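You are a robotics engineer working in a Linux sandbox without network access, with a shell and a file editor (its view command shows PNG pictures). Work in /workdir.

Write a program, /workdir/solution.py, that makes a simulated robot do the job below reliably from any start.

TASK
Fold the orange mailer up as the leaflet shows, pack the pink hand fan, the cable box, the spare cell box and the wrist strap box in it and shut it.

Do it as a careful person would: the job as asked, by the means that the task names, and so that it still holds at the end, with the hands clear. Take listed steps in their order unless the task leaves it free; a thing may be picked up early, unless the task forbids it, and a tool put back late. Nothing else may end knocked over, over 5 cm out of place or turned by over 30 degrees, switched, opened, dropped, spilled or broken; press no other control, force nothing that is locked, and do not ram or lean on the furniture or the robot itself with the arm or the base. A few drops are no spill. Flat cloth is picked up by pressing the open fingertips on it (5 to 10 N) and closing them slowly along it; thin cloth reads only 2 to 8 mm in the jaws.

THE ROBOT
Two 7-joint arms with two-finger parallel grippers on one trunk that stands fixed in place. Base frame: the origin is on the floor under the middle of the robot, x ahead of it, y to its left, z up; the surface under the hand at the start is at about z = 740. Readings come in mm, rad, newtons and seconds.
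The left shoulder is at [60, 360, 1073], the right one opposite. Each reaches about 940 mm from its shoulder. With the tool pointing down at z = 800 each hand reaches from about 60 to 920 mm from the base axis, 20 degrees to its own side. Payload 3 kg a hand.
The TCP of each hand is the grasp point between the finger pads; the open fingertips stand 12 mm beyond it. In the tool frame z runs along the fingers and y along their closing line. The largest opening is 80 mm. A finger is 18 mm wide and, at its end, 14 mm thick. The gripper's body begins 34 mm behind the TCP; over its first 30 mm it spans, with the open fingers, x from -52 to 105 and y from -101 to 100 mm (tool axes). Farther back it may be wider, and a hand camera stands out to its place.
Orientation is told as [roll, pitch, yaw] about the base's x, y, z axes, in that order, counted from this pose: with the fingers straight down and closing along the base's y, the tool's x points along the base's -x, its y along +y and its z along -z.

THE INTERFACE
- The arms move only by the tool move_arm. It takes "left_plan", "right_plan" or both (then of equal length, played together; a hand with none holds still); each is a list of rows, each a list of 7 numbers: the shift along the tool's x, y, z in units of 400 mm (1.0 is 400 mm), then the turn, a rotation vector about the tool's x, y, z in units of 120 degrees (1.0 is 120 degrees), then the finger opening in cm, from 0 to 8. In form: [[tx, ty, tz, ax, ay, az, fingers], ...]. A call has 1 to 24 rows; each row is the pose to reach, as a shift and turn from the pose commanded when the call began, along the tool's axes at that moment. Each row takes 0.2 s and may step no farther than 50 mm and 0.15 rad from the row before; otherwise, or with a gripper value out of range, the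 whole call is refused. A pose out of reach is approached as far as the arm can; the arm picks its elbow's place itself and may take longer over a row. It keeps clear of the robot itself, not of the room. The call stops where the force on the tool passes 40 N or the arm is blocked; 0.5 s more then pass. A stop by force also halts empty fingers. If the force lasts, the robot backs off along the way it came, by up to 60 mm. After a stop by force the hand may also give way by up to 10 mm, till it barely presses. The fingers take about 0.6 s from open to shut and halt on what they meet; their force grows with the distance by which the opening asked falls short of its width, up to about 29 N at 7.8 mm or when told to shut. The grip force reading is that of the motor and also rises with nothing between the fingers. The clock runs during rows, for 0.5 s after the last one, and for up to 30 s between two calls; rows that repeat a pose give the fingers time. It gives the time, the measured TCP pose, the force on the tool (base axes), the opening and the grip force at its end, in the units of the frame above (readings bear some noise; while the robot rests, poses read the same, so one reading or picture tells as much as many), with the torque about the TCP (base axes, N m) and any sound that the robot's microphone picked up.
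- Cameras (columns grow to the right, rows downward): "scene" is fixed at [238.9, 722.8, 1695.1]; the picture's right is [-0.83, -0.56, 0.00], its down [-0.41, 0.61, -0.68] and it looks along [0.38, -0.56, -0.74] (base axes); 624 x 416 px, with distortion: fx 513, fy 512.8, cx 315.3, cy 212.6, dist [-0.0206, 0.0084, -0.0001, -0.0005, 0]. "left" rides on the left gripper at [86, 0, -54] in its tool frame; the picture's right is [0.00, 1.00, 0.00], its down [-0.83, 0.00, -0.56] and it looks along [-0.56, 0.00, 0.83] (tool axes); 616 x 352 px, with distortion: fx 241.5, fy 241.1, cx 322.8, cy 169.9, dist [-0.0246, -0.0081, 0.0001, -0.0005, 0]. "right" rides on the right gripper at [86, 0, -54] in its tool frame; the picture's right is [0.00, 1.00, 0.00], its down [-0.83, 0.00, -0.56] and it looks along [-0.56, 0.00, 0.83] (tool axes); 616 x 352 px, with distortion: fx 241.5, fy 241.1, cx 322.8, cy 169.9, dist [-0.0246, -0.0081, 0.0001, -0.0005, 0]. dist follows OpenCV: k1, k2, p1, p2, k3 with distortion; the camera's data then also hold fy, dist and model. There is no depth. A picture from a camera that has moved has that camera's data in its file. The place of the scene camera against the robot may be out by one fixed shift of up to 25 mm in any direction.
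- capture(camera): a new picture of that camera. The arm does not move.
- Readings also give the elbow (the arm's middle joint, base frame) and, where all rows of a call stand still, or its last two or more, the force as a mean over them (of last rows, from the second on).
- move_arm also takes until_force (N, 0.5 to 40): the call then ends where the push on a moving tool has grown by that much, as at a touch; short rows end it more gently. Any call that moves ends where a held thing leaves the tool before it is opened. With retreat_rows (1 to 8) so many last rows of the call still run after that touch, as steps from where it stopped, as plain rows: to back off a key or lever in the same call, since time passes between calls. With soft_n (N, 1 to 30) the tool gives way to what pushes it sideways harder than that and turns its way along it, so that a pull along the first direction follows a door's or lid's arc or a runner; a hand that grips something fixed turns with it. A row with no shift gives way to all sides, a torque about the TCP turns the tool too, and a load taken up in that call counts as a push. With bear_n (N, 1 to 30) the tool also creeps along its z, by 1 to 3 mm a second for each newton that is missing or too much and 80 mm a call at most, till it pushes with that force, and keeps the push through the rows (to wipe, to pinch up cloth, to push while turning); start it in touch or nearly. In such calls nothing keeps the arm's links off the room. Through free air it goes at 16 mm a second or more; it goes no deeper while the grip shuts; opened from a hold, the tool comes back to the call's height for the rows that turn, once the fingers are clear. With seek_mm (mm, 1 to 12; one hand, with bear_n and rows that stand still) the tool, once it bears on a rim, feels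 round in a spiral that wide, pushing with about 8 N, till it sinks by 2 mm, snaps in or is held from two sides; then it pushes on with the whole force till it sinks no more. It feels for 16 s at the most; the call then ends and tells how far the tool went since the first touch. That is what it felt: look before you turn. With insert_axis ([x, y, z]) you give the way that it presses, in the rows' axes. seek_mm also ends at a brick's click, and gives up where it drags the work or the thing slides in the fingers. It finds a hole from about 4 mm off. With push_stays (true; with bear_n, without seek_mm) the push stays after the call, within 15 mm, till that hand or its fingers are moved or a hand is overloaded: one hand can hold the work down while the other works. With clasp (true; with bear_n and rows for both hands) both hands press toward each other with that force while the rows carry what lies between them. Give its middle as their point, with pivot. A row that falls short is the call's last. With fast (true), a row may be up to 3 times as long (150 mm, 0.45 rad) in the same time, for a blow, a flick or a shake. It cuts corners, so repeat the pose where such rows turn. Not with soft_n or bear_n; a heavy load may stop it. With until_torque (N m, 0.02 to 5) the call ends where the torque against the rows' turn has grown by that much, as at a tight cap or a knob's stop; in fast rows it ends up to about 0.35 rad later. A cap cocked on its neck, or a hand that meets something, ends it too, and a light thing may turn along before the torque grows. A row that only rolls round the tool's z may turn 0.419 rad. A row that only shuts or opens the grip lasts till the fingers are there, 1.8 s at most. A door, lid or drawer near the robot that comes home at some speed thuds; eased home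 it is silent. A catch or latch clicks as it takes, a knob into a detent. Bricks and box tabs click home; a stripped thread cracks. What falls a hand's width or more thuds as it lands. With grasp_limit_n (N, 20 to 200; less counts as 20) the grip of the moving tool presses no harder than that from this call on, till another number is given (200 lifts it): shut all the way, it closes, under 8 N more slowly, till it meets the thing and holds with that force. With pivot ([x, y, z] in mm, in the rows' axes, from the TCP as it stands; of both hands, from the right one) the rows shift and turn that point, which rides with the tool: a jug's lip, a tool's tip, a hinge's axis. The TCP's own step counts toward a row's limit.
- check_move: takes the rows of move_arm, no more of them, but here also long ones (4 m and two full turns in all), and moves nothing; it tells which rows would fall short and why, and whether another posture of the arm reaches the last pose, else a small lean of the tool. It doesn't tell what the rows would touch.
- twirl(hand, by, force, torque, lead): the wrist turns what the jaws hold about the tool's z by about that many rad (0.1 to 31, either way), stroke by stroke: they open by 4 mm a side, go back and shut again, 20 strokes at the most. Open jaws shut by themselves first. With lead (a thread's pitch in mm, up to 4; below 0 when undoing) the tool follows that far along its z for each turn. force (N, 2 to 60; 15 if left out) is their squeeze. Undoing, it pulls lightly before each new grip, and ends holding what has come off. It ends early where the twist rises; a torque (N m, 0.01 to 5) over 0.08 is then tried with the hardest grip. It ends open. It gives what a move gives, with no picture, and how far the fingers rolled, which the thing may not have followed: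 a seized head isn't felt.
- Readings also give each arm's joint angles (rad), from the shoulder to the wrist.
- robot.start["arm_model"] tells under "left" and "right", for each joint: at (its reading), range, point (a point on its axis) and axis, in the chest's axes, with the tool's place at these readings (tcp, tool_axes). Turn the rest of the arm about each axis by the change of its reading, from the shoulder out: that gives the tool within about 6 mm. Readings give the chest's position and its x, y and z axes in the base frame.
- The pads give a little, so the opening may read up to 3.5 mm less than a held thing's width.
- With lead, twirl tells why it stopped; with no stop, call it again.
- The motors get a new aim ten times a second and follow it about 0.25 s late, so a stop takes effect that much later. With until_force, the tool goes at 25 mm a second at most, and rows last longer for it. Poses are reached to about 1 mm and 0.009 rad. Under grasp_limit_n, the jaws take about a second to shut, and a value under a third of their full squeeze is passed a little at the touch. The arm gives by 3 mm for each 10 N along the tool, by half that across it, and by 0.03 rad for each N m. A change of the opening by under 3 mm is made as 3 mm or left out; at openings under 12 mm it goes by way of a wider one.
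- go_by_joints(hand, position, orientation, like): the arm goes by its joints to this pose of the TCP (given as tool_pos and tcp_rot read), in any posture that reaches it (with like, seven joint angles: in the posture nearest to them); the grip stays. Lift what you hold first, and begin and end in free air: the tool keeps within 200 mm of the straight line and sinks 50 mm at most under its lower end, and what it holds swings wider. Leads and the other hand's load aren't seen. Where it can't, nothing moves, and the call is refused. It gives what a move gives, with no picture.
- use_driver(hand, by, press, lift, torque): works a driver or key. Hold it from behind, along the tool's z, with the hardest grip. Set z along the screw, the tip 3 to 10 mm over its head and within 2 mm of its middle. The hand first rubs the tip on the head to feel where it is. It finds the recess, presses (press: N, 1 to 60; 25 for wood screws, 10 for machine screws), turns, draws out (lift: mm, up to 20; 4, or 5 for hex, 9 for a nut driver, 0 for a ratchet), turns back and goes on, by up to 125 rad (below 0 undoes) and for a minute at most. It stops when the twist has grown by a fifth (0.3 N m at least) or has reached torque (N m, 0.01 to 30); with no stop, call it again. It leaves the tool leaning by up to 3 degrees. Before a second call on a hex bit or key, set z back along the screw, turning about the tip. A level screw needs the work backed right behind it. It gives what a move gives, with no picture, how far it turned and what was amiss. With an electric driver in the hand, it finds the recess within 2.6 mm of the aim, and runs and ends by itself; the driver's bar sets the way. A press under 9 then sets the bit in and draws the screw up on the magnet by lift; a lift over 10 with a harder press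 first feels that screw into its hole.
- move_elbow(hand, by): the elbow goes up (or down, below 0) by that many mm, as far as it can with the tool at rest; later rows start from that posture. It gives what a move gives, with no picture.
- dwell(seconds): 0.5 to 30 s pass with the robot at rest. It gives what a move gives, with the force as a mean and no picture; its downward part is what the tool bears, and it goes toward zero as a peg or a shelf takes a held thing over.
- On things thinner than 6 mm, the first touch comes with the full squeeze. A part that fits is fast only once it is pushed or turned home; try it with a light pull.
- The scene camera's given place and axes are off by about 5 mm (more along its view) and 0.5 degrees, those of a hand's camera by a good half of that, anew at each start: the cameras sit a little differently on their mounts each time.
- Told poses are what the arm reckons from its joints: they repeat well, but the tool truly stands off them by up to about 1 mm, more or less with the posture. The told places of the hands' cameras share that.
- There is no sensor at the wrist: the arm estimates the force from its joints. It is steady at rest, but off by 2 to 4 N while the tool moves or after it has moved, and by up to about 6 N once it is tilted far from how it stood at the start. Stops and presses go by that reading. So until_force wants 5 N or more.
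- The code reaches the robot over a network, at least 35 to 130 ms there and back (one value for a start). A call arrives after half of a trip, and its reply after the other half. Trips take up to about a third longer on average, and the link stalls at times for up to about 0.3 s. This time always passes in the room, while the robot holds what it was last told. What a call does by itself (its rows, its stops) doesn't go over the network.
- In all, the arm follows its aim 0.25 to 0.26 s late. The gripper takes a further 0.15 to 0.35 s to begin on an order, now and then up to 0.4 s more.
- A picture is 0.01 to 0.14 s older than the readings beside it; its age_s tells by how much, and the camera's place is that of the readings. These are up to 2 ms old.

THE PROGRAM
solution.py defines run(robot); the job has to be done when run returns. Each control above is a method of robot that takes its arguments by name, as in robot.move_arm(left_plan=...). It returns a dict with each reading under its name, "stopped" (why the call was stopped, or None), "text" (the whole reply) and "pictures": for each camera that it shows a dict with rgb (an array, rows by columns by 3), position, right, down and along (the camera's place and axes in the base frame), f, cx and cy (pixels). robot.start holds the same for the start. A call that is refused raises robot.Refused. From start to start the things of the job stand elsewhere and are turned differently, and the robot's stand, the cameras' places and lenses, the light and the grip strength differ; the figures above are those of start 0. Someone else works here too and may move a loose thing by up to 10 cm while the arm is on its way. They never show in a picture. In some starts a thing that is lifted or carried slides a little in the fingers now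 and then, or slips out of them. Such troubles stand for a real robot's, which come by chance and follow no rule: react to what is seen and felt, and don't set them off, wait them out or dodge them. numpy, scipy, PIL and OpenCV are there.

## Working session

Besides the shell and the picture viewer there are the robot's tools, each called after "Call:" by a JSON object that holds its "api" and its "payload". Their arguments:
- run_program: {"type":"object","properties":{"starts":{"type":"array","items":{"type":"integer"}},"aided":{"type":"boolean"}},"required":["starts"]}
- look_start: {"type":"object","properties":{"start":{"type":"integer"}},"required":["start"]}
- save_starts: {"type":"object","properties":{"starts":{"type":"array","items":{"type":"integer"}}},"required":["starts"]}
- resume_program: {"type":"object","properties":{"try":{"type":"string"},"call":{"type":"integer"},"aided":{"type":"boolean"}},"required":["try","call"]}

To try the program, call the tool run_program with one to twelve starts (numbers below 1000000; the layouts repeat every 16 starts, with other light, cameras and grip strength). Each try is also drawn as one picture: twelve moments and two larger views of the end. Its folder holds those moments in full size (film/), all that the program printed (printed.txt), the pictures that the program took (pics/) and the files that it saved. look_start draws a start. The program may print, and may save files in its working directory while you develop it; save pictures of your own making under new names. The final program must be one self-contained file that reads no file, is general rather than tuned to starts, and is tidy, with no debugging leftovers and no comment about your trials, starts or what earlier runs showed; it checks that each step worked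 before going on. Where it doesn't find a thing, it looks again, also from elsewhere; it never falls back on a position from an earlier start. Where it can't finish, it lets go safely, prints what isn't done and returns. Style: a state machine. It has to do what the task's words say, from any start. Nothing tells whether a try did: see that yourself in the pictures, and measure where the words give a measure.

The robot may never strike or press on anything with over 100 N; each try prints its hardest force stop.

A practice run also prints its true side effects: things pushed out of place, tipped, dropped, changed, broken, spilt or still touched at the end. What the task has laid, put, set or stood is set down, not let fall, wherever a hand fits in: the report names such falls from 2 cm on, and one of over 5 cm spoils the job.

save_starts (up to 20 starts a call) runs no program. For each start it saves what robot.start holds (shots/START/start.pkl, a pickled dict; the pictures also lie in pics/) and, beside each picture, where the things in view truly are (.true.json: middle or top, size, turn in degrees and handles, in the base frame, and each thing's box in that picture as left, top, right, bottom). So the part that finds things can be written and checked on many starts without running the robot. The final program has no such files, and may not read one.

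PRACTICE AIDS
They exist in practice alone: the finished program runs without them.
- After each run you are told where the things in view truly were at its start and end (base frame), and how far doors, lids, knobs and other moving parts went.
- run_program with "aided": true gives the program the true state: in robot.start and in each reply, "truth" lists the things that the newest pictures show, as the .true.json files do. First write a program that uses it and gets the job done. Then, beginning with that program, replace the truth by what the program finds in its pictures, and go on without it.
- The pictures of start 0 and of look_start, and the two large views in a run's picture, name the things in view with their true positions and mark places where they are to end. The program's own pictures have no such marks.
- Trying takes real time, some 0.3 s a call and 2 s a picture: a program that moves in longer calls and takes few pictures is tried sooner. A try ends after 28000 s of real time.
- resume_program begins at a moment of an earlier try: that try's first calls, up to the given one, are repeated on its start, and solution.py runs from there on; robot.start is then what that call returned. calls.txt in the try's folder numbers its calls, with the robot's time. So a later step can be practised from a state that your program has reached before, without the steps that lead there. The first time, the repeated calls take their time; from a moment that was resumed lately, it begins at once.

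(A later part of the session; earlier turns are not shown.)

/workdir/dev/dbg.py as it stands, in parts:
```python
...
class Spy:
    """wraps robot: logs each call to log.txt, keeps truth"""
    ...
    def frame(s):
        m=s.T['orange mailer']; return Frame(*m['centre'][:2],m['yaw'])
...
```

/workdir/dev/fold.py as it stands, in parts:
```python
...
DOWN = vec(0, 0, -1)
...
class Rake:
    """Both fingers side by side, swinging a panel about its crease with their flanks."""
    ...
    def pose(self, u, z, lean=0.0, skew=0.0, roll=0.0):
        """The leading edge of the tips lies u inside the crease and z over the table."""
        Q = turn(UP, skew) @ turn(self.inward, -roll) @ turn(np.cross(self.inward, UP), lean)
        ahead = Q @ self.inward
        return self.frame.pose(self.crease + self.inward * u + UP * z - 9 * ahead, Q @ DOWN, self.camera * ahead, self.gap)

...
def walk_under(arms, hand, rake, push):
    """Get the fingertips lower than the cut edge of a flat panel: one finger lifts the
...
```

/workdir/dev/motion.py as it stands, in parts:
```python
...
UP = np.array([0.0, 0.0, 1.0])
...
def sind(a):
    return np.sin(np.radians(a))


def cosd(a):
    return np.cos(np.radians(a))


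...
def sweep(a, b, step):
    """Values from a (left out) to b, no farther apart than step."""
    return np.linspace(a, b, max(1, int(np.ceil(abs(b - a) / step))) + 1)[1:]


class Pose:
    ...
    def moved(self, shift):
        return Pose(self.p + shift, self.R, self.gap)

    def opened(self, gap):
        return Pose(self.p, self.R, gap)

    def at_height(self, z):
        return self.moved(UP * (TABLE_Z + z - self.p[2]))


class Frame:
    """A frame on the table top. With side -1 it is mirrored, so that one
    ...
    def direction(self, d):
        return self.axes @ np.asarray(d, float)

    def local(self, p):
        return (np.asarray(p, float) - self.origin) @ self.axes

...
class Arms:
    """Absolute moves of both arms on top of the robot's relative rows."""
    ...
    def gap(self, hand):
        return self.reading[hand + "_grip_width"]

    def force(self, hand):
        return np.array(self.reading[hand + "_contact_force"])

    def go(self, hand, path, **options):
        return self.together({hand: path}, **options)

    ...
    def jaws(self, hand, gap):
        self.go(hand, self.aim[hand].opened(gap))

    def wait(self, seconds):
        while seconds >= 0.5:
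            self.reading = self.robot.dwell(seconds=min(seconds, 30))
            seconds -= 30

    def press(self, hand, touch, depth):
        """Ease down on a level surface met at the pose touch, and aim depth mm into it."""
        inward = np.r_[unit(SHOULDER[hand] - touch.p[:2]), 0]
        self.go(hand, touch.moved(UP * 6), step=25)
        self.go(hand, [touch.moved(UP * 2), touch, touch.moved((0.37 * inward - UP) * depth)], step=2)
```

Call:
{"api": "run_program", "payload": {"starts": [1], "aided": true}}

```text
start 1: the program ran to its end; ended at 91 s after 35 calls; force stops 0; side effects: none; picture: runs/019_start1/film.png
truly, at the start (base frame, mm): orange mailer middle [543.0, -7.0, 741.0], turned -86.0 degrees; pink hand fan middle [473.0, 368.0, 765.0], turned 31.0 degrees; orange mailer inside top [547.0, -7.0, 743.0], turned -86.0 degrees; cable box middle [439.0, -328.0, 750.0], turned -8.0 degrees; spare cell box middle [602.0, -362.0, 752.0], turned 18.0 degrees; wrist strap box middle [810.0, -205.0, 749.0], turned 50.0 degrees; orange mailer left outer wall middle [534.0, 144.0, 741.0], turned to 0.0 degrees (shut 90.0, open 0.0); orange mailer left back ear middle [639.0, 141.0, 741.0], turned to 0.0 degrees (shut 90.0, open 0.0); orange mailer left wall top middle [531.0, 185.0, 741.0], turned to 0.0 degrees (shut 90.0, open 0.0); orange mailer left inner wall middle [529.0, 225.0, 741.0], turned to 0.0 degrees (shut 90.0, open 0.0); orange mailer left front ear middle [429.0, 128.0, 741.0], turned to -0.0 degrees (shut 90.0, open 0.0); orange mailer left lid wing middle [747.0, 136.0, 741.0], turned to 0.0 degrees (shut 90.0, open 0.0); orange mailer back wall middle [649.0, 0.0, 741.0], turned to -0.0 degrees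 (shut 90.0, open 0.0); orange mailer front wall middle [437.0, -13.0, 741.0], turned to 0.0 degrees (shut 90.0, open 0.0); orange mailer lid middle [754.0, 6.0, 741.0], turned to -0.0 degrees (shut 90.0, open 0.0); orange mailer right inner wall middle [557.0, -239.0, 741.0], turned to 0.0 degrees (shut 90.0, open 0.0)
truly, at the end (base frame, mm): orange mailer middle [775.0, -193.0, 753.0], turned 180.0 degrees; pink hand fan middle [473.0, 368.0, 765.0], turned 31.0 degrees; orange mailer inside top [775.0, -197.0, 755.0], turned 180.0 degrees; cable box middle [439.0, -328.0, 750.0], turned -8.0 degrees; spare cell box middle [602.0, -362.0, 752.0], turned 18.0 degrees; wrist strap box middle [948.0, -483.0, 749.0], turned 60.0 degrees; orange mailer front wall middle [778.0, -119.0, 790.0], turned to 83.3 degrees (shut 90.0, open 0.0); orange mailer right front ear middle [637.0, -119.0, 800.0], turned to -0.9 degrees (shut 90.0, open 0.0); orange mailer left front ear middle [919.0, -119.0, 779.0], turned to -0.9 degrees (shut 90.0, open 0.0); orange mailer right inner wall middle [544.0, -192.0, 771.0], turned to 0.6 degrees (shut 90.0, open 0.0); orange mailer right wall top middle [584.0, -193.0, 767.0], turned to 0.6 degrees (shut 90.0, open 0.0); orange mailer right outer wall middle [625.0, -193.0, 765.0], turned to -0.5 degrees (shut 90.0, open 0.0); orange mailer left outer wall middle [926.0, -193.0, 743.0], turned to 1.9 degrees (shut 90.0, open 0.0); orange mailer back wall middle [775.0, -299.0, 754.0], turned to 0.3 degrees (shut 90.0, open 0.0); orange mailer left wall top middle [967.0, -193.0, 742.0], turned to 1.3 degrees (shut 90.0, open 0.0); orange mailer left back ear middle [916.0, -298.0, 744.0], turned to 1.2 degrees (shut 90.0, open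 0.0)
truly, parts that move: orange mailer left outer wall turns from 90 (shut) to 0 (open) degrees: 0 at the start, 0 to 1.9 on the way, 1.9 at the end; orange mailer left back ear turns from 90 (shut) to 0 (open) degrees: 0 at the start, 0 to 1.2 on the way, 1.2 at the end; orange mailer left wall top turns from 90 (shut) to 0 (open) degrees: 0 at the start, 0 to 1.3 on the way, 1.3 at the end; orange mailer left inner wall turns from 90 (shut) to 0 (open) degrees: 0 at the start, 0 to 1.2 on the way, 1.2 at the end; orange mailer left front ear turns from 90 (shut) to 0 (open) degrees: -0 at the start, -11.6 to -0 on the way, -0.9 at the end; orange mailer left lid wing turns from 90 (shut) to 0 (open) degrees: 0 at the start, 0 to 0 on the way, 0 at the end; orange mailer back wall turns from 90 (shut) to 0 (open) degrees: -0 at the start, -0 to 0.3 on the way, 0.3 at the end; orange mailer front wall turns from 90 (shut) to 0 (open) degrees: 0 at the start, 0 to 140.7 on the way, 83.3 at the end
the fingers found no edge to push on
```

```bash
cd /workdir; dev/l | tail -n +11
```

```text
9  r[6.1,-153.1,12.9]F[-1,-13,2]g50 
10  r[5.8,-154.5,15.9]F[-3,-13,-2]g50 M[546,-7,741]-86t0 F=6
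11  r[5.1,-37.2,46.2]F[0,-7,10]g50 M[547,-7,741]-86t0 F=140 Lfe=-9 Rfe=-9 HH8:cam/block LOW9:cam
12  l[-16.0,43.6,17.7]F[0,6,22]g80 r[5.0,-36.8,45.7]F[-1,-6,8]g50 Lfe=-12 Rfe=-12
13  r[5.5,-106.9,65.3]F[-2,1,-1]g50 F=84 Lfe=-1 Rfe=-1 HH13:cam/block
14 handle l[-300.2,1.6,212.1]F[0,1,-1]g80 r[0.6,-67.9,120.2]F[-1,0,0]g50 M[546,-7,741]-86t0 
15  r[0.5,-68.3,60.0]F[0,0,0]g50 
16  r[0.6,-69.4,60.0]F[-1,0,0]g2 M[547,-7,741]-86t0 F=90
17  r[0.4,-68.8,60.4]F[-1,1,0]g2 M[485,-20,741]-105t0 
18  r[0.9,-86.0,60.4]F[-1,1,0]g40 M[502,-24,741]-105t0 F=91
19 back r[-63.5,-47.8,140.4]F[0,-1,0]g50 M[775,-193,753]180t4 F=83 Lbe=1 Lin=1 Lout=2 Ltop=1 !right hand out of reach,approached as far as the arm can: row 14 (row 14: the arm is stretched; short by 8.0 mm and 0.017 rad)
20  l[224.8,-134.6,124.5]F[-1,-1,0]g80 
21  l[225.0,-135.2,21.5]F[0,-1,-1]g80 
22  l[225.6,-136.6,12.5]F[-1,-1,10]g80 
23  r[-62.3,-47.9,106.1]F[-1,-1,1]g50 
24  r[-63.0,-47.3,98.4]F[-1,0,0]g50 
25  r[-62.4,-47.3,157.5]F[-1,-1,0]g50 
26  r[-54.3,-50.3,187.0]F[-1,0,0]g50 
27  r[-53.1,-50.4,152.0]F[1,0,0]g50 
28  r[-51.4,-51.0,115.1]F[0,0,1]g50 
29  r[-51.1,-51.0,98.6]F[-1,0,2]g50 
30  r[-48.3,-51.5,98.9]F[-1,-1,0]g50 
31  r[-45.8,-52.5,99.0]F[-1,-1,0]g50 
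32  r[-42.5,-52.5,99.0]F[-1,-1,-1]g50 
33  r[-39.7,-54.3,99.3]F[-2,0,0]g50 
34  r[-37.4,-54.5,98.5]F[-3,0,1]g50 
35  r[-35.4,-54.8,98.2]F[-2,0,0]g50 
```

```bash
cd /workdir; ls runs/019_start1/film; cat runs/019_start1/calls.txt | sed -n 15,21p | cut -c1-100; cat dev/mont.py
```

```text
00_0s.png
01_7s.png
02_12s.png
03_35s.png
04_41s.png
05_47s.png
06_53s.png
07_59s.png
08_66s.png
09_81s.png
10_86s.png
11_91s.png
15 42.1 s move_arm
16 43.8 s move_arm
17 45.6 s move_arm
18 46.9 s move_arm
19 50.6 s move_arm
20 53.3 s move_arm
21 54.9 s move_arm
import sys,cv2,glob,numpy as np
# usage: mont.py cols scale files...
cols=int(sys.argv[1]); sc=float(sys.argv[2]); fs=sys.argv[3:]
ims=[]
for f in fs:
    im=cv2.imread(f); im=cv2.resize(im,None,fx=sc,fy=sc,interpolation=cv2.INTER_CUBIC if sc>1 else cv2.INTER_AREA)
    cv2.putText(im,f.split('/')[-1][:-4],(3,14),0,0.5,(0,255,255),1); ims.append(im)
H=max(i.shape[0] for i in ims); W=max(i.shape[1] for i in ims)
rows=(len(ims)+cols-1)//cols
M=np.zeros((rows*H,cols*W,3),np.uint8)
for k,im in enumerate(ims): M[k//cols*H:k//cols*H+im.shape[0],k%cols*W:k%cols*W+im.shape[1]]=im
cv2.imwrite('/workdir/v/m.png',M)
```

View /workdir/runs/019_start1/film.png

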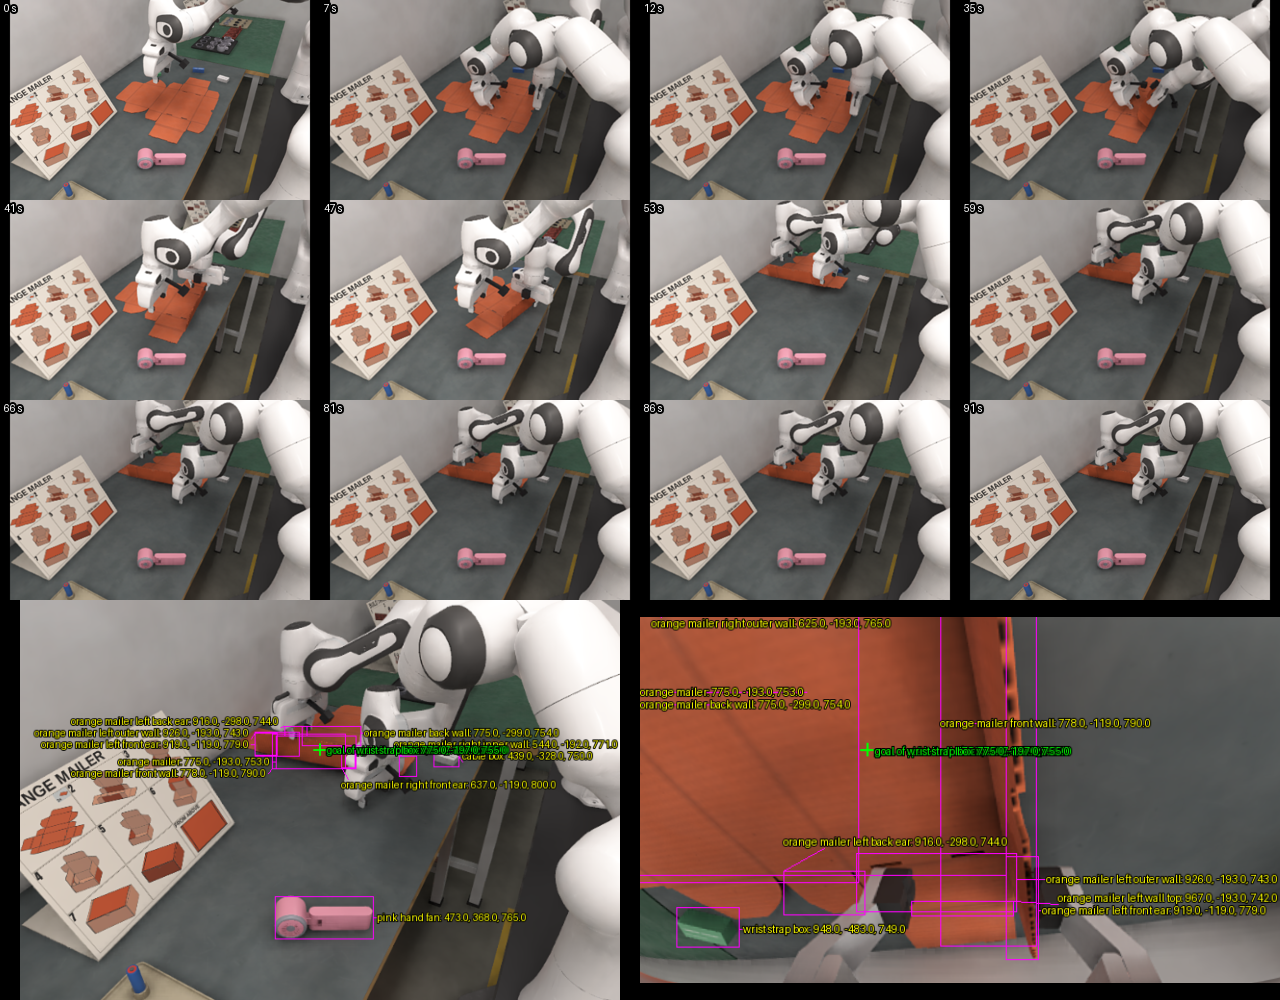

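```bash
cd /workdir; cat > solution.py <<'E'
import sys
sys.path.insert(0,'/workdir/dev')
from dbg import *
from fold import *
def run(robot):
    spy=Spy(robot); arms=Arms(spy); out=open('out.txt','w'); h='right'
    spy.dwell(seconds=0.5)
    try:
        for X,seq,kw in ((40,(4,),{}),(40,(3,),{}),(40,(2.5,),{}),(40,(2,),{}),(40,(1,),{}),(0,(2,),{}),(40,(12,0),{}),(40,(0,),{'grasp_limit_n':20}),(40,(0,),{'grasp_limit_n':200}),(0,(12,0),{}),(0,(0,),{})):
            F=spy.frame()
            arms.go(h,F.pose((X,-69,48),DOWN,(1,0,0),40),step=20)
            for g in seq: arms.go(h,arms.aim[h].opened(g),**kw)
            o=f"X{X} {seq} {kw} gap {arms.gap(h):.1f} f {arms.reading['right_grasp_force']:.1f}"
            F=spy.frame(); arms.go(h,arms.aim[h].moved(F.direction((10,0,0))),step=5)
            o+=f" dragged {np.round(F.local(spy.frame().origin))}"
            arms.go(h,arms.aim[h].moved(F.direction((-10,0,0))),step=5)
            F=spy.frame(); arms.jaws(h,40); d=F.local(spy.frame().origin)
            print(o,'after open',np.round(d),file=out,flush=True)
            if abs(d[1])>10: break
    except StepFailed as e: print(e)
E
```

```text
(no output)
```

Call:
{"api": "resume_program", "payload": {"try": "019_start1", "call": 15, "aided": true}}

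```text
start 1: the program ran to its end; ended at 54 s after 10 calls; force stops 0; side effects: sample box front is still touched; picture: runs/020_start1/film.png
truly, at the start (base frame, mm): orange mailer middle [543.0, -7.0, 741.0], turned -86.0 degrees; pink hand fan middle [473.0, 368.0, 765.0], turned 31.0 degrees; orange mailer inside top [547.0, -7.0, 743.0], turned -86.0 degrees; cable box middle [439.0, -328.0, 750.0], turned -8.0 degrees; spare cell box middle [602.0, -362.0, 752.0], turned 18.0 degrees; wrist strap box middle [810.0, -205.0, 749.0], turned 50.0 degrees; orange mailer left outer wall middle [534.0, 144.0, 741.0], turned to 0.0 degrees (shut 90.0, open 0.0); orange mailer left back ear middle [639.0, 141.0, 741.0], turned to 0.0 degrees (shut 90.0, open 0.0); orange mailer left wall top middle [531.0, 185.0, 741.0], turned to 0.0 degrees (shut 90.0, open 0.0); orange mailer left inner wall middle [529.0, 225.0, 741.0], turned to 0.0 degrees (shut 90.0, open 0.0); orange mailer left front ear middle [429.0, 128.0, 741.0], turned to -0.0 degrees (shut 90.0, open 0.0); orange mailer left lid wing middle [747.0, 136.0, 741.0], turned to 0.0 degrees (shut 90.0, open 0.0); orange mailer back wall middle [649.0, 0.0, 741.0], turned to -0.0 degrees (shut 90.0, open 0.0); orange mailer front wall middle [437.0, -13.0, 741.0], turned to 0.0 degrees (shut 90.0, open 0.0); orange mailer lid middle [754.0, 6.0, 741.0], turned to -0.0 degrees (shut 90.0, open 0.0); orange mailer right inner wall middle [557.0, -239.0, 741.0], turned to 0.0 degrees (shut 90.0, open 0.0)
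truly, at the end (base frame, mm): orange mailer middle [551.0, -6.0, 742.0], turned -87.0 degrees; pink hand fan middle [473.0, 368.0, 765.0], turned 31.0 degrees; orange mailer inside top [555.0, -5.0, 743.0], turned -87.0 degrees; cable box middle [439.0, -328.0, 750.0], turned -8.0 degrees; spare cell box middle [602.0, -362.0, 752.0], turned 18.0 degrees; wrist strap box middle [810.0, -205.0, 749.0], turned 50.0 degrees; orange mailer front wall middle [482.0, -10.0, 779.0], turned to 89.4 degrees (shut 90.0, open 0.0); orange mailer right front ear middle [490.0, -151.0, 778.0], turned to -0.9 degrees (shut 90.0, open 0.0); orange mailer right outer wall middle [560.0, -156.0, 742.0], turned to 0.0 degrees (shut 90.0, open 0.0); orange mailer right wall top middle [563.0, -197.0, 742.0], turned to 0.0 degrees (shut 90.0, open 0.0); orange mailer left front ear middle [473.0, 131.0, 778.0], turned to -0.9 degrees (shut 90.0, open 0.0); orange mailer back wall middle [657.0, 1.0, 742.0], turned to 0.1 degrees (shut 90.0, open 0.0); orange mailer right back ear middle [664.0, -140.0, 742.0], turned to 0.0 degrees (shut 90.0, open 0.0); orange mailer left outer wall middle [542.0, 145.0, 742.0], turned to 0.0 degrees (shut 90.0, open 0.0); orange mailer right inner wall middle [565.0, -237.0, 742.0], turned to 0.0 degrees (shut 90.0, open 0.0); orange mailer left inner wall middle [537.0, 226.0, 742.0], turned to 0.0 degrees (shut 90.0, open 0.0)
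truly, parts that move: orange mailer left outer wall turns from 90 (shut) to 0 (open) degrees: 0 at the start, 0 to 0 on the way, 0 at the end; orange mailer left back ear turns from 90 (shut) to 0 (open) degrees: 0 at the start, 0 to 0 on the way, 0 at the end; orange mailer left wall top turns from 90 (shut) to 0 (open) degrees: 0 at the start, 0 to 0 on the way, 0 at the end; orange mailer left inner wall turns from 90 (shut) to 0 (open) degrees: 0 at the start, 0 to 0 on the way, 0 at the end; orange mailer left front ear turns from 90 (shut) to 0 (open) degrees: -0 at the start, -11.6 to -0 on the way, -0.9 at the end; orange mailer left lid wing turns from 90 (shut) to 0 (open) degrees: 0 at the start, 0 to 0 on the way, 0 at the end; orange mailer back wall turns from 90 (shut) to 0 (open) degrees: -0 at the start, -0 to 0.2 on the way, 0.1 at the end; orange mailer front wall turns from 90 (shut) to 0 (open) degrees: 0 at the start, 0 to 140.7 on the way, 89.4 at the end
stopped in row 2 (right hand): the held thing left the tool; the commanded pose is now the measured one
```

```bash
cd /workdir; cat $(ls -d runs/*|tail -1)/out.txt
```

```text
X40 (4,) {} gap 4.2 f 0.0 dragged [3. 1. 0.] after open [0. 0. 0.]
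```

```bash
cd /workdir; cat > solution.py <<'E'
import sys
sys.path.insert(0,'/workdir/dev')
from dbg import *
from fold import *
def run(robot):
    spy=Spy(robot); arms=Arms(spy); out=open('out.txt','w'); h='right'
    spy.dwell(seconds=0.5)
    def go(p,**kw):
        try: arms.go(h,p,**kw); return ''
        except StepFailed as e: return ' STOP'
    for X,seq,kw in ((40,(3,),{}),(40,(2.5,),{}),(40,(2,),{}),(40,(1,),{}),(0,(2,),{}),(40,(12,0),{}),(40,(0,),{'grasp_limit_n':20}),(40,(0,),{'grasp_limit_n':200}),(60,(0,),{}),(-30,(0,),{}),(0,(12,0),{}),(0,(0,),{})):
        F=spy.frame()
        go(F.pose((X,-69,48),DOWN,(1,0,0),50),step=20)
        for g in seq: go(arms.aim[h].opened(g),**kw)
        o=f"X{X} {seq} {kw} gap {arms.gap(h):.1f} f {arms.reading['right_grasp_force']:.1f}"
        F=spy.frame(); o+=go(arms.aim[h].moved(F.direction((10,0,0))),step=5)
        o+=f" dragged {np.round(F.local(spy.frame().origin))}"
        o+=go(arms.aim[h].moved(F.direction((-10,0,-8))),step=3); o+=f" Fz {arms.force(h)[2]:.0f} z {arms.pose(h).p[2]-752:.1f}"
        F=spy.frame(); go(arms.aim[h].opened(50)); d=F.local(spy.frame().origin)
        print(o,'after open',np.round(d),file=out,flush=True)
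        if abs(d[1])>10: break
E
```

```text
(no output)
```

Call:
{"api": "resume_program", "payload": {"try": "019_start1", "call": 15, "aided": true}}

```text
start 1: the program ran to its end; ended at 73 s after 21 calls; force stops 0; side effects: none; picture: runs/021_start1/film.png
truly, at the start (base frame, mm): orange mailer middle [543.0, -7.0, 741.0], turned -86.0 degrees; pink hand fan middle [473.0, 368.0, 765.0], turned 31.0 degrees; orange mailer inside top [547.0, -7.0, 743.0], turned -86.0 degrees; cable box middle [439.0, -328.0, 750.0], turned -8.0 degrees; spare cell box middle [602.0, -362.0, 752.0], turned 18.0 degrees; wrist strap box middle [810.0, -205.0, 749.0], turned 50.0 degrees; orange mailer left outer wall middle [534.0, 144.0, 741.0], turned to 0.0 degrees (shut 90.0, open 0.0); orange mailer left back ear middle [639.0, 141.0, 741.0], turned to 0.0 degrees (shut 90.0, open 0.0); orange mailer left wall top middle [531.0, 185.0, 741.0], turned to 0.0 degrees (shut 90.0, open 0.0); orange mailer left inner wall middle [529.0, 225.0, 741.0], turned to 0.0 degrees (shut 90.0, open 0.0); orange mailer left front ear middle [429.0, 128.0, 741.0], turned to -0.0 degrees (shut 90.0, open 0.0); orange mailer left lid wing middle [747.0, 136.0, 741.0], turned to 0.0 degrees (shut 90.0, open 0.0); orange mailer back wall middle [649.0, 0.0, 741.0], turned to -0.0 degrees (shut 90.0, open 0.0); orange mailer front wall middle [437.0, -13.0, 741.0], turned to 0.0 degrees (shut 90.0, open 0.0); orange mailer lid middle [754.0, 6.0, 741.0], turned to -0.0 degrees (shut 90.0, open 0.0); orange mailer right inner wall middle [557.0, -239.0, 741.0], turned to 0.0 degrees (shut 90.0, open 0.0)
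truly, at the end (base frame, mm): orange mailer middle [568.0, -22.0, 742.0], turned -85.0 degrees; pink hand fan middle [473.0, 368.0, 765.0], turned 31.0 degrees; orange mailer inside top [572.0, -22.0, 743.0], turned -85.0 degrees; cable box middle [439.0, -328.0, 750.0], turned -8.0 degrees; wrist strap box middle [810.0, -206.0, 749.0], turned 50.0 degrees; orange mailer front wall middle [495.0, -28.0, 779.0], turned to 83.6 degrees (shut 90.0, open 0.0); orange mailer right front ear middle [506.0, -169.0, 777.0], turned to -0.9 degrees (shut 90.0, open 0.0); orange mailer right outer wall middle [580.0, -173.0, 742.0], turned to 0.0 degrees (shut 90.0, open 0.0); orange mailer left front ear middle [483.0, 113.0, 777.0], turned to -0.9 degrees (shut 90.0, open 0.0); orange mailer right wall top middle [583.0, -213.0, 742.0], turned to 0.0 degrees (shut 90.0, open 0.0); orange mailer back wall middle [674.0, -14.0, 742.0], turned to -0.0 degrees (shut 90.0, open 0.0); orange mailer left outer wall middle [556.0, 129.0, 742.0], turned to -0.0 degrees (shut 90.0, open 0.0); orange mailer right inner wall middle [586.0, -253.0, 742.0], turned to 0.0 degrees (shut 90.0, open 0.0); orange mailer right back ear middle [684.0, -155.0, 742.0], turned to 0.0 degrees (shut 90.0, open 0.0); orange mailer left inner wall middle [550.0, 209.0, 742.0], turned to 0.0 degrees (shut 90.0, open 0.0); orange mailer left wall top middle [553.0, 169.0, 742.0], turned to 0.0 degrees (shut 90.0, open 0.0)
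truly, parts that move: orange mailer left outer wall turns from 90 (shut) to 0 (open) degrees: 0 at the start, 0 to 0 on the way, -0 at the end; orange mailer left back ear turns from 90 (shut) to 0 (open) degrees: 0 at the start, 0 to 0 on the way, 0 at the end; orange mailer left wall top turns from 90 (shut) to 0 (open) degrees: 0 at the start, 0 to 0 on the way, 0 at the end; orange mailer left inner wall turns from 90 (shut) to 0 (open) degrees: 0 at the start, 0 to 0 on the way, 0 at the end; orange mailer left front ear turns from 90 (shut) to 0 (open) degrees: -0 at the start, -0.9 to -0 on the way, -0.9 at the end; orange mailer left lid wing turns from 90 (shut) to 0 (open) degrees: 0 at the start, 0 to 0 on the way, 0 at the end; orange mailer back wall turns from 90 (shut) to 0 (open) degrees: -0 at the start, -0 to -0 on the way, -0 at the end; orange mailer front wall turns from 90 (shut) to 0 (open) degrees: 0 at the start, 0 to 90.1 on the way, 83.6 at the end
```

```bash
cd /workdir; cat $(ls -d runs/*|tail -1)/out.txt
```

```text
X40 (3,) {} gap 3.4 f 3.9 dragged [ 8. -3.  0.] STOP Fz 3 z 40.5 after open [0. 0. 0.]
X40 (2.5,) {} gap 2.5 f 34.1 dragged [9. 0. 0.] Fz 21 z 48.1 after open [-1.  1.  0.]
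X40 (2,) {} gap 3.1 f 4.7 dragged [ 8. -3.  0.] Fz 4 z 41.4 after open [-1.  0.  0.]
X40 (1,) {} gap 2.5 f 34.2 dragged [ 9. -1.  0.] Fz 23 z 48.1 after open [-1. 16.  0.]
```

```bash
cd /workdir; cat > solution.py <<'E'
import sys
sys.path.insert(0,'/workdir/dev')
from dbg import *
from fold import *
def run(robot):
    spy=Spy(robot); arms=Arms(spy); h='right'
    spy.dwell(seconds=0.5)
    F=spy.frame(); spy.capture(camera='right')
    spy.dwell(seconds=3)
    arms.go(h,arms.aim[h].moved(F.direction((0,10,0))),step=3)
    arms.go(h,arms.aim[h].moved(F.direction((10,0,0))),step=3)
    arms.go(h,arms.aim[h].moved(F.direction((0,0,10))),step=3)
    spy.capture(camera='right')
    arms.go(h,arms.aim[h].moved(F.direction((0,0,-14))),step=3)
    arms.go(h,arms.aim[h].moved(F.direction((0,0,-4))),step=3)
    arms.go(h,arms.aim[h].moved(F.direction((0,10,0))),step=3)
    spy.capture(camera='right')
E
```

```text
(no output)
```

Call:
{"api": "resume_program", "payload": {"try": "019_start1", "call": 18, "aided": true}}

```text
start 1: the program ran to its end; ended at 61 s after 11 calls; force stops 0; side effects: none; picture: runs/022_start1/film.png
truly, at the start (base frame, mm): orange mailer middle [543.0, -7.0, 741.0], turned -86.0 degrees; pink hand fan middle [473.0, 368.0, 765.0], turned 31.0 degrees; orange mailer inside top [547.0, -7.0, 743.0], turned -86.0 degrees; cable box middle [439.0, -328.0, 750.0], turned -8.0 degrees; spare cell box middle [602.0, -362.0, 752.0], turned 18.0 degrees; wrist strap box middle [810.0, -205.0, 749.0], turned 50.0 degrees; orange mailer left outer wall middle [534.0, 144.0, 741.0], turned to 0.0 degrees (shut 90.0, open 0.0); orange mailer left back ear middle [639.0, 141.0, 741.0], turned to 0.0 degrees (shut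 90.0, open 0.0); orange mailer left wall top middle [531.0, 185.0, 741.0], turned to 0.0 degrees (shut 90.0, open 0.0); orange mailer left inner wall middle [529.0, 225.0, 741.0], turned to 0.0 degrees (shut 90.0, open 0.0); orange mailer left front ear middle [429.0, 128.0, 741.0], turned to -0.0 degrees (shut 90.0, open 0.0); orange mailer left lid wing middle [747.0, 136.0, 741.0], turned to 0.0 degrees (shut 90.0, open 0.0); orange mailer back wall middle [649.0, 0.0, 741.0], turned to -0.0 degrees (shut 90.0, open 0.0); orange mailer front wall middle [437.0, -13.0, 741.0], turned to 0.0 degrees (shut 90.0, open 0.0); orange mailer lid middle [754.0, 6.0, 741.0], turned to -0.0 degrees (shut 90.0, open 0.0); orange mailer right inner wall middle [557.0, -239.0, 741.0], turned to 0.0 degrees (shut 90.0, open 0.0)
truly, at the end (base frame, mm): orange mailer middle [510.0, -35.0, 742.0], turned -104.0 degrees; pink hand fan middle [473.0, 368.0, 765.0], turned 31.0 degrees; orange mailer inside top [514.0, -36.0, 743.0], turned -104.0 degrees; cable box middle [439.0, -328.0, 750.0], turned -8.0 degrees; spare cell box middle [602.0, -362.0, 752.0], turned 18.0 degrees; wrist strap box middle [827.0, -221.0, 749.0], turned 35.0 degrees; orange mailer front wall middle [439.0, -17.0, 779.0], turned to 83.6 degrees (shut 90.0, open 0.0); orange mailer right front ear middle [405.0, -154.0, 777.0], turned to -0.9 degrees (shut 90.0, open 0.0); orange mailer left front ear middle [474.0, 120.0, 777.0], turned to -0.9 degrees (shut 90.0, open 0.0); orange mailer right outer wall middle [473.0, -181.0, 742.0], turned to 0.2 degrees (shut 90.0, open 0.0); orange mailer left outer wall middle [547.0, 112.0, 741.0], turned to -0.0 degrees (shut 90.0, open 0.0); orange mailer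 back wall middle [614.0, -61.0, 742.0], turned to 0.0 degrees (shut 90.0, open 0.0); orange mailer right wall top middle [463.0, -221.0, 742.0], turned to 0.0 degrees (shut 90.0, open 0.0); orange mailer left wall top middle [557.0, 151.0, 741.0], turned to 0.0 degrees (shut 90.0, open 0.0); orange mailer right back ear middle [578.0, -197.0, 742.0], turned to 0.2 degrees (shut 90.0, open 0.0); orange mailer left inner wall middle [567.0, 190.0, 742.0], turned to 0.0 degrees (shut 90.0, open 0.0)
truly, parts that move: orange mailer left outer wall turns from 90 (shut) to 0 (open) degrees: 0 at the start, 0 to 0 on the way, -0 at the end; orange mailer left back ear turns from 90 (shut) to 0 (open) degrees: 0 at the start, 0 to 0 on the way, 0 at the end; orange mailer left wall top turns from 90 (shut) to 0 (open) degrees: 0 at the start, 0 to 0 on the way, 0 at the end; orange mailer left inner wall turns from 90 (shut) to 0 (open) degrees: 0 at the start, 0 to 0 on the way, 0 at the end; orange mailer left front ear turns from 90 (shut) to 0 (open) degrees: -0 at the start, -0.9 to -0 on the way, -0.9 at the end; orange mailer left lid wing turns from 90 (shut) to 0 (open) degrees: 0 at the start, 0 to 0 on the way, 0 at the end; orange mailer back wall turns from 90 (shut) to 0 (open) degrees: -0 at the start, -0 to 0.1 on the way, 0 at the end; orange mailer front wall turns from 90 (shut) to 0 (open) degrees: 0 at the start, 0 to 91.2 on the way, 83.6 at the end
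```

```bash
cd /workdir; dev/l; python3 dev/mont.py 2 1 $(ls -d runs/*|tail -1)/pics/*right.png
```

```text
runs/022_start1
0  l[-311.8,-58.1,212.0]F[-1,1,0]g80 r[0.9,-86.1,60.4]F[-1,1,0]g40 M[502,-24,741]-105t0 F=91
1  l[-311.8,-58.1,212.0]F[-1,1,0]g80 r[0.9,-86.1,60.4]F[-1,1,0]g40 
3  l[-311.8,-58.1,212.0]F[-1,1,0]g80 r[0.9,-86.1,60.4]F[-1,1,-1]g40 
4  r[0.4,-86.5,60.2]F[-1,0,0]g40 M[511,-27,741]-105t0 
5  r[1.1,-86.5,60.1]F[-2,1,0]g40 M[510,-35,741]-104t0 F=84
6  r[0.5,-86.9,70.0]F[0,0,-1]g40 
8  r[1.0,-87.1,56.4]F[1,1,1]g40 
9  r[0.8,-86.9,52.2]F[1,1,2]g40 
10  r[1.3,-76.6,52.0]F[-1,1,1]g40 
```

View /workdir/v/m.png

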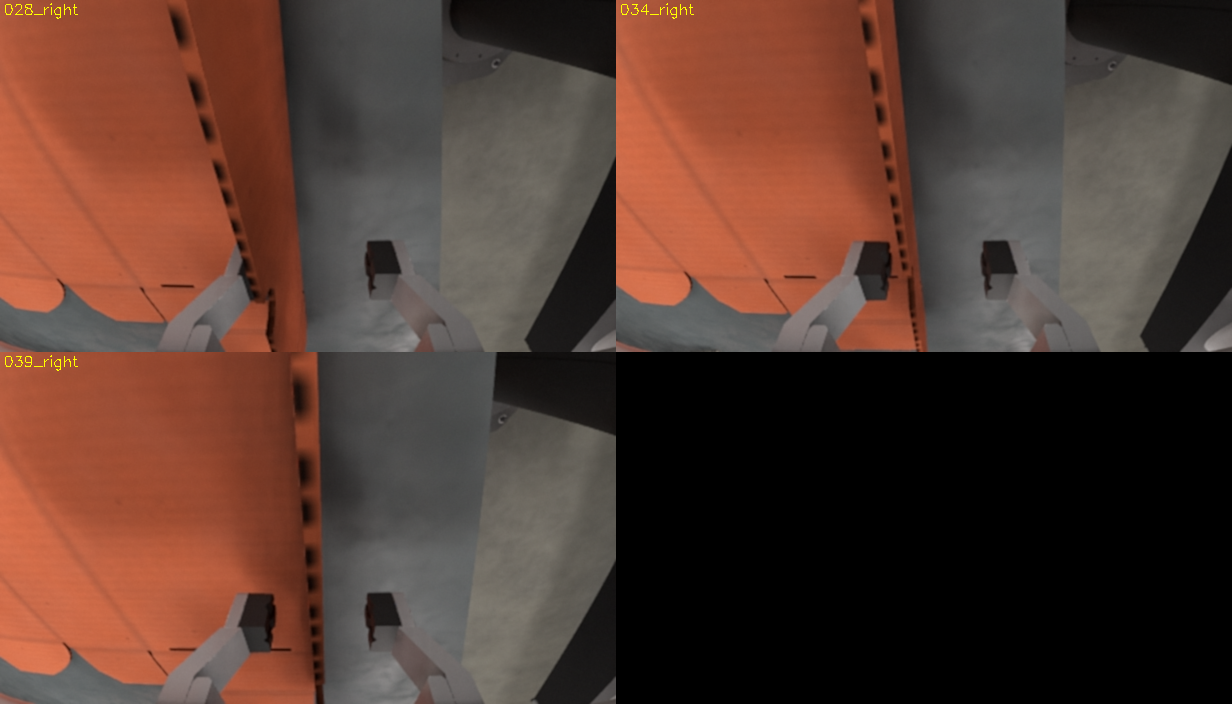

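```bash
cd /workdir
cat > solution.py <<'E'
import sys
sys.path.insert(0,'/workdir/dev')
from dbg import *
from fold import *
def run(robot):
    spy=Spy(robot); arms=Arms(spy); spy.dwell(seconds=.5); F=spy.frame(); h='right'
    try:
        arms.aim[h].gap=0
        G=Frame(470,-30,-104)
        arms.go(h,G.pose((0,-69,48),DOWN,(1,0,0),0),step=12,swing=0.06)
        F=spy.frame()
        hold=F.pose((-235,0,3),DOWN,(-1,0,0),80)
        arms.go('left',hold.moved(UP*60)); arms.press('left',hold,5)
        arms.jaws(h,40)
        F=spy.frame()
        K=Rake(F,(30,69),(0,-1),276,camera=1)
        hold0=F.pose((25,25,3+9*sind(20)),(0,-sind(20),-cosd(20)),(0,-1,0),80)
        spy.tag='back'
        arms.go(h,[arms.aim[h].at_height(140),K.pose(-286,100,skew=3),K.pose(-286,40,skew=3)])
        arms.go('left',[hold.moved(UP*110),hold0.moved(UP*110)])
        arms.press('left',hold0,9)
        off=walk_under(arms,h,K,7)
        def at(a,p=0): return K.at(a,np.interp(a,[2,10,60,120],[14,5,5,30]),np.interp(a,[2,40],[6,20]),p+np.interp(a,[2,20],[4,6])).moved(off)
        for a0,a1 in ((2,10),(10,25),(25,50),(50,70)): arms.go(h,[at(a) for a in sweep(a0,a1,3)])
        arms.go(h,[at(a,-20*(70-a)/42) for a in sweep(70,28,5)])
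        arms.go('left',[hold0.moved(UP*100),hold.moved(UP*100)]); arms.press('left',hold,12)
        for a0,a1 in ((28,90),(90,120),(120,140),(140,150),(150,156),(156,162)): arms.go(h,[at(a) for a in sweep(a0,a1,5)])
        spy.capture(camera='scene')
        arms.wait(12)
        arms.go(h,[at(a) for a in sweep(162,75,8)])
        spy.capture(camera='scene')
    except StepFailed as e: print(e)
E
```

```text
(no output)
```

Call:
{"api": "resume_program", "payload": {"try": "019_start1", "call": 17, "aided": true}}

```text
start 1: the program ran to its end; ended at 68 s after 11 calls; force stops 1, the hardest at 45 N; side effects: sample strap is still touched; picture: runs/023_start1/film.png
truly, at the start (base frame, mm): orange mailer middle [543.0, -7.0, 741.0], turned -86.0 degrees; pink hand fan middle [473.0, 368.0, 765.0], turned 31.0 degrees; orange mailer inside top [547.0, -7.0, 743.0], turned -86.0 degrees; cable box middle [439.0, -328.0, 750.0], turned -8.0 degrees; spare cell box middle [602.0, -362.0, 752.0], turned 18.0 degrees; wrist strap box middle [810.0, -205.0, 749.0], turned 50.0 degrees; orange mailer left outer wall middle [534.0, 144.0, 741.0], turned to 0.0 degrees (shut 90.0, open 0.0); orange mailer left back ear middle [639.0, 141.0, 741.0], turned to 0.0 degrees (shut 90.0, open 0.0); orange mailer left wall top middle [531.0, 185.0, 741.0], turned to 0.0 degrees (shut 90.0, open 0.0); orange mailer left inner wall middle [529.0, 225.0, 741.0], turned to 0.0 degrees (shut 90.0, open 0.0); orange mailer left front ear middle [429.0, 128.0, 741.0], turned to -0.0 degrees (shut 90.0, open 0.0); orange mailer left lid wing middle [747.0, 136.0, 741.0], turned to 0.0 degrees (shut 90.0, open 0.0); orange mailer back wall middle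 [649.0, 0.0, 741.0], turned to -0.0 degrees (shut 90.0, open 0.0); orange mailer front wall middle [437.0, -13.0, 741.0], turned to 0.0 degrees (shut 90.0, open 0.0); orange mailer lid middle [754.0, 6.0, 741.0], turned to -0.0 degrees (shut 90.0, open 0.0); orange mailer right inner wall middle [557.0, -239.0, 741.0], turned to 0.0 degrees (shut 90.0, open 0.0)
truly, at the end (base frame, mm): orange mailer middle [470.0, -29.0, 742.0], turned -104.0 degrees; pink hand fan middle [473.0, 368.0, 765.0], turned 31.0 degrees; orange mailer inside top [474.0, -30.0, 743.0], turned -104.0 degrees; cable box middle [439.0, -328.0, 750.0], turned -8.0 degrees; wrist strap box middle [810.0, -205.0, 749.0], turned 50.0 degrees; orange mailer tuck flap middle [773.0, -104.0, 742.0], turned to 0.0 degrees (shut 90.0, open 0.0); orange mailer front wall middle [399.0, -12.0, 779.0], turned to 83.6 degrees (shut 90.0, open 0.0); orange mailer back wall middle [573.0, -55.0, 742.0], turned to -0.1 degrees (shut 90.0, open 0.0); orange mailer lid middle [675.0, -80.0, 742.0], turned to 0.1 degrees (shut 90.0, open 0.0); orange mailer right outer wall middle [434.0, -176.0, 742.0], turned to 0.2 degrees (shut 90.0, open 0.0); orange mailer right front ear middle [365.0, -149.0, 777.0], turned to -0.9 degrees (shut 90.0, open 0.0); orange mailer right lid wing middle [645.0, -207.0, 742.0], turned to 0.2 degrees (shut 90.0, open 0.0); orange mailer right back ear middle [538.0, -192.0, 742.0], turned to 0.3 degrees (shut 90.0, open 0.0); orange mailer left front ear middle [432.0, 126.0, 777.0], turned to -0.9 degrees (shut 90.0, open 0.0); orange mailer left outer wall middle [506.0, 117.0, 742.0], turned to -0.0 degrees (shut 90.0, open 0.0); orange mailer left back ear middle [606.0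, 83.0, 742.0], turned to 0.0 degrees (shut 90.0, open 0.0)
truly, parts that move: orange mailer left outer wall turns from 90 (shut) to 0 (open) degrees: 0 at the start, -0.1 to 0 on the way, -0 at the end; orange mailer left back ear turns from 90 (shut) to 0 (open) degrees: 0 at the start, 0 to 0 on the way, 0 at the end; orange mailer left wall top turns from 90 (shut) to 0 (open) degrees: 0 at the start, 0 to 0 on the way, -0 at the end; orange mailer left inner wall turns from 90 (shut) to 0 (open) degrees: 0 at the start, 0 to 0.1 on the way, 0.1 at the end; orange mailer left front ear turns from 90 (shut) to 0 (open) degrees: -0 at the start, -0.9 to -0 on the way, -0.9 at the end; orange mailer left lid wing turns from 90 (shut) to 0 (open) degrees: 0 at the start, 0 to 0 on the way, 0 at the end; orange mailer back wall turns from 90 (shut) to 0 (open) degrees: -0 at the start, -0.1 to 0.1 on the way, -0.1 at the end; orange mailer front wall turns from 90 (shut) to 0 (open) degrees: 0 at the start, 0 to 90.5 on the way, 83.6 at the end
stopped in row 2 (right hand): the force on the tool passed its limit at 45 N (the readings are from after the stop); the commanded pose is now the measured one
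```

```bash
cd /workdir; dev/l | tail -n +4
```

```text
2  r[0.4,-68.5,60.1]F[-1,2,4]g2 M[470,-29,741]-104t0 
3  l[-235.0,0.5,75.2]F[0,1,0]g80 F=90
4  l[-234.7,0.4,21.6]F[1,1,0]g80 
5  l[-234.5,0.2,15.2]F[1,3,10]g80 
6  r[0.9,-68.5,60.2]F[-1,0,0]g40 F=84
7 back r[31.4,363.4,49.2]F[-1,0,1]g50 
8  l[12.0,28.2,128.2]F[-1,0,0]g80  !left hand out of reach,approached as far as the arm can: row 15 (row 15: the arm would meet the other arm; short by 14.0 mm and 0.087 rad)
9  l[11.9,28.5,125.5]F[-2,0,0]g80  !left hand out of reach,approached as far as the arm can: row 1 (row 1: the arm would meet the other arm; short by 18.0 mm and 0.0 rad)
10  l[10.0,25.8,111.0]F[0,0,1]g80 
11  r[30.9,363.4,30.4]F[-1,1,1]g50  !stops so far: 1,the hardest at 45 N  !stopped in row 2 (right hand): the force on the tool passed its limit at 45 N (the readings are from after the stop); the commanded pose is now the me
```

```bash
cd /workdir; python3 - <<'E'
s=open('solution.py').read()
s=s.replace("G=Frame(470,-30,-104)","G=Frame(445,5,-102)")
s=s.replace("hold0=F.pose((25,25,3+9*sind(20)),(0,-sind(20),-cosd(20)),(0,-1,0),80)","hold0=F.pose((-15,28,3+9*sind(18)),(0,-sind(18),-cosd(18)),(0,-1,0),80)")
s=s.replace("[hold.moved(UP*110),hold0.moved(UP*110)]","[hold.moved(UP*50),hold0.moved(UP*50)]").replace("[hold0.moved(UP*100),hold.moved(UP*100)]","[hold0.moved(UP*50),hold.moved(UP*50)]")
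s=s.replace("(50,70))","(50,62))").replace("at(a,-20*(70-a)/42) for a in sweep(70,28,5)","at(a,-18*((62-a)/40)**2) for a in sweep(62,22,5)").replace("((28,90)","((22,90)")
open('solution.py','w').write(s)
E
```

```text
(no output)
```

Call:
{"api": "resume_program", "payload": {"try": "019_start1", "call": 17, "aided": true}}

```text
start 1: the program ran to its end; ended at 100 s after 28 calls; force stops 1, the hardest at 90 N; side effects: sample box left inner is still touched; picture: runs/024_start1/film.png
truly, at the start (base frame, mm): orange mailer middle [543.0, -7.0, 741.0], turned -86.0 degrees; pink hand fan middle [473.0, 368.0, 765.0], turned 31.0 degrees; orange mailer inside top [547.0, -7.0, 743.0], turned -86.0 degrees; cable box middle [439.0, -328.0, 750.0], turned -8.0 degrees; spare cell box middle [602.0, -362.0, 752.0], turned 18.0 degrees; wrist strap box middle [810.0, -205.0, 749.0], turned 50.0 degrees; orange mailer left outer wall middle [534.0, 144.0, 741.0], turned to 0.0 degrees (shut 90.0, open 0.0); orange mailer left back ear middle [639.0, 141.0, 741.0], turned to 0.0 degrees (shut 90.0, open 0.0); orange mailer left wall top middle [531.0, 185.0, 741.0], turned to 0.0 degrees (shut 90.0, open 0.0); orange mailer left inner wall middle [529.0, 225.0, 741.0], turned to 0.0 degrees (shut 90.0, open 0.0); orange mailer left front ear middle [429.0, 128.0, 741.0], turned to -0.0 degrees (shut 90.0, open 0.0); orange mailer left lid wing middle [747.0, 136.0, 741.0], turned to 0.0 degrees (shut 90.0, open 0.0); orange mailer back wall middle [649.0, 0.0, 741.0], turned to -0.0 degrees (shut 90.0, open 0.0); orange mailer front wall middle [437.0, -13.0, 741.0], turned to 0.0 degrees (shut 90.0, open 0.0); orange mailer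 lid middle [754.0, 6.0, 741.0], turned to -0.0 degrees (shut 90.0, open 0.0); orange mailer right inner wall middle [557.0, -239.0, 741.0], turned to 0.0 degrees (shut 90.0, open 0.0)
truly, at the end (base frame, mm): orange mailer middle [441.0, 8.0, 742.0], turned -103.0 degrees; pink hand fan middle [473.0, 368.0, 765.0], turned 31.0 degrees; orange mailer inside top [445.0, 7.0, 743.0], turned -103.0 degrees; spare cell box middle [602.0, -362.0, 752.0], turned 18.0 degrees; wrist strap box middle [810.0, -205.0, 749.0], turned 50.0 degrees; orange mailer left inner wall middle [492.0, 234.0, 741.0], turned to 0.1 degrees (shut 90.0, open 0.0); orange mailer front wall middle [369.0, 24.0, 779.0], turned to 83.0 degrees (shut 90.0, open 0.0); orange mailer left wall top middle [483.0, 195.0, 742.0], turned to -0.1 degrees (shut 90.0, open 0.0); orange mailer left outer wall middle [474.0, 155.0, 742.0], turned to 0.0 degrees (shut 90.0, open 0.0); orange mailer left front ear middle [400.0, 162.0, 777.0], turned to -0.9 degrees (shut 90.0, open 0.0); orange mailer right front ear middle [337.0, -114.0, 777.0], turned to -0.9 degrees (shut 90.0, open 0.0); orange mailer left back ear middle [575.0, 122.0, 742.0], turned to 0.0 degrees (shut 90.0, open 0.0); orange mailer right outer wall middle [407.0, -140.0, 742.0], turned to 0.0 degrees (shut 90.0, open 0.0); orange mailer right wall top middle [398.0, -179.0, 742.0], turned to -0.0 degrees (shut 90.0, open 0.0); orange mailer back wall middle [545.0, -16.0, 742.0], turned to -0.0 degrees (shut 90.0, open 0.0); orange mailer left lid wing middle [674.0, 88.0, 762.0], turned to 0.0 degrees (shut 90.0, open 0.0)
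truly, parts that move: orange mailer left outer wall turns from 90 (shut) to 0 (open) degrees: 0 at the start, -0.2 to 0 on the way, 0 at the end; orange mailer left back ear turns from 90 (shut) to 0 (open) degrees: 0 at the start, 0 to 0 on the way, 0 at the end; orange mailer left wall top turns from 90 (shut) to 0 (open) degrees: 0 at the start, -0.1 to 0 on the way, -0.1 at the end; orange mailer left inner wall turns from 90 (shut) to 0 (open) degrees: 0 at the start, 0 to 0.1 on the way, 0.1 at the end; orange mailer left front ear turns from 90 (shut) to 0 (open) degrees: -0 at the start, -0.9 to -0 on the way, -0.9 at the end; orange mailer left lid wing turns from 90 (shut) to 0 (open) degrees: 0 at the start, 0 to 0 on the way, 0 at the end; orange mailer back wall turns from 90 (shut) to 0 (open) degrees: -0 at the start, -0 to 10.9 on the way, -0 at the end; orange mailer front wall turns from 90 (shut) to 0 (open) degrees: 0 at the start, 0 to 90.1 on the way, 83 at the end
stopped in row 2 (right hand): the force on the tool passed its limit at 90 N (the readings are from after the stop); the commanded pose is now the measured one
```

```bash
cd /workdir; dev/l | tail -n +8
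```

```text
6  r[0.3,-68.7,59.9]F[-1,0,1]g40 M[445,5,741]-102t0 F=84
7 back r[30.9,364.0,50.1]F[0,0,1]g50 
8  l[-14.5,32.3,67.7]F[-1,0,0]g80 
9  l[-14.7,32.8,24.5]F[0,0,1]g80 
10  l[-14.8,32.4,17.1]F[-1,0,17]g80 
11  r[30.3,364.0,16.1]F[0,1,1]g50 
12  r[29.5,364.1,12.4]F[2,-2,8]g50 
13  r[32.0,358.4,12.7]F[-2,10,1]g50 M[444,6,741]-102t0 
14  r[29.8,358.6,17.6]F[-1,11,0]g50 M[442,7,741]-103t0 lid=2 !right hand out of reach,approached as far as the arm can: row 8 (row 8: the arm is stretched; short by 2.0 mm and 0.07 rad)
15  r[30.6,353.1,51.1]F[-1,10,2]g50 M[441,8,741]-103t0 B=3 lid=8 tuck=3
16  r[30.5,326.8,113.9]F[2,10,4]g50 lid=26 tuck=10
17  r[27.3,246.3,197.0]F[0,2,0]g50 B=9 lid=52 tuck=6 HH-17:wrist/cam
18  r[27.2,240.8,201.5]F[0,4,-1]g50 B=11 HH-26:wrist/cam !right hand out of reach,approached as far as the arm can: row 1 (row 1: the arm would meet the other arm; short by 8.0 mm and 0.0 rad)
19  r[30.2,393.6,75.7]F[0,0,0]g50 B=-0 lid=17 tuck=1 HH-7:wrist/cam
20  l[-233.0,0.2,65.6]F[0,1,0]g80 
21  l[-233.1,0.8,21.6]F[-1,1,-1]g80 
22  l[-233.4,0.6,15.1]F[-1,3,28]g80 
23  r[23.1,113.6,224.3]F[0,2,1]g50 
24  r[18.5,-9.6,180.4]F[0,2,3]g50 
25  r[15.1,-74.2,119.0]F[-1,1,1]g50 
26  r[13.8,-97.4,81.7]F[0,1,2]g50 
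27  r[12.0,-108.1,56.8]F[-1,1,3]g50 
28  r[13.1,-110.7,50.3]F[1,0,1]g50  !stops so far: 1,the hardest at 90 N  !stopped in row 2 (right hand): the force on the tool passed its limit at 90 N (the readings are from after the stop); the commanded pose is now the me
```

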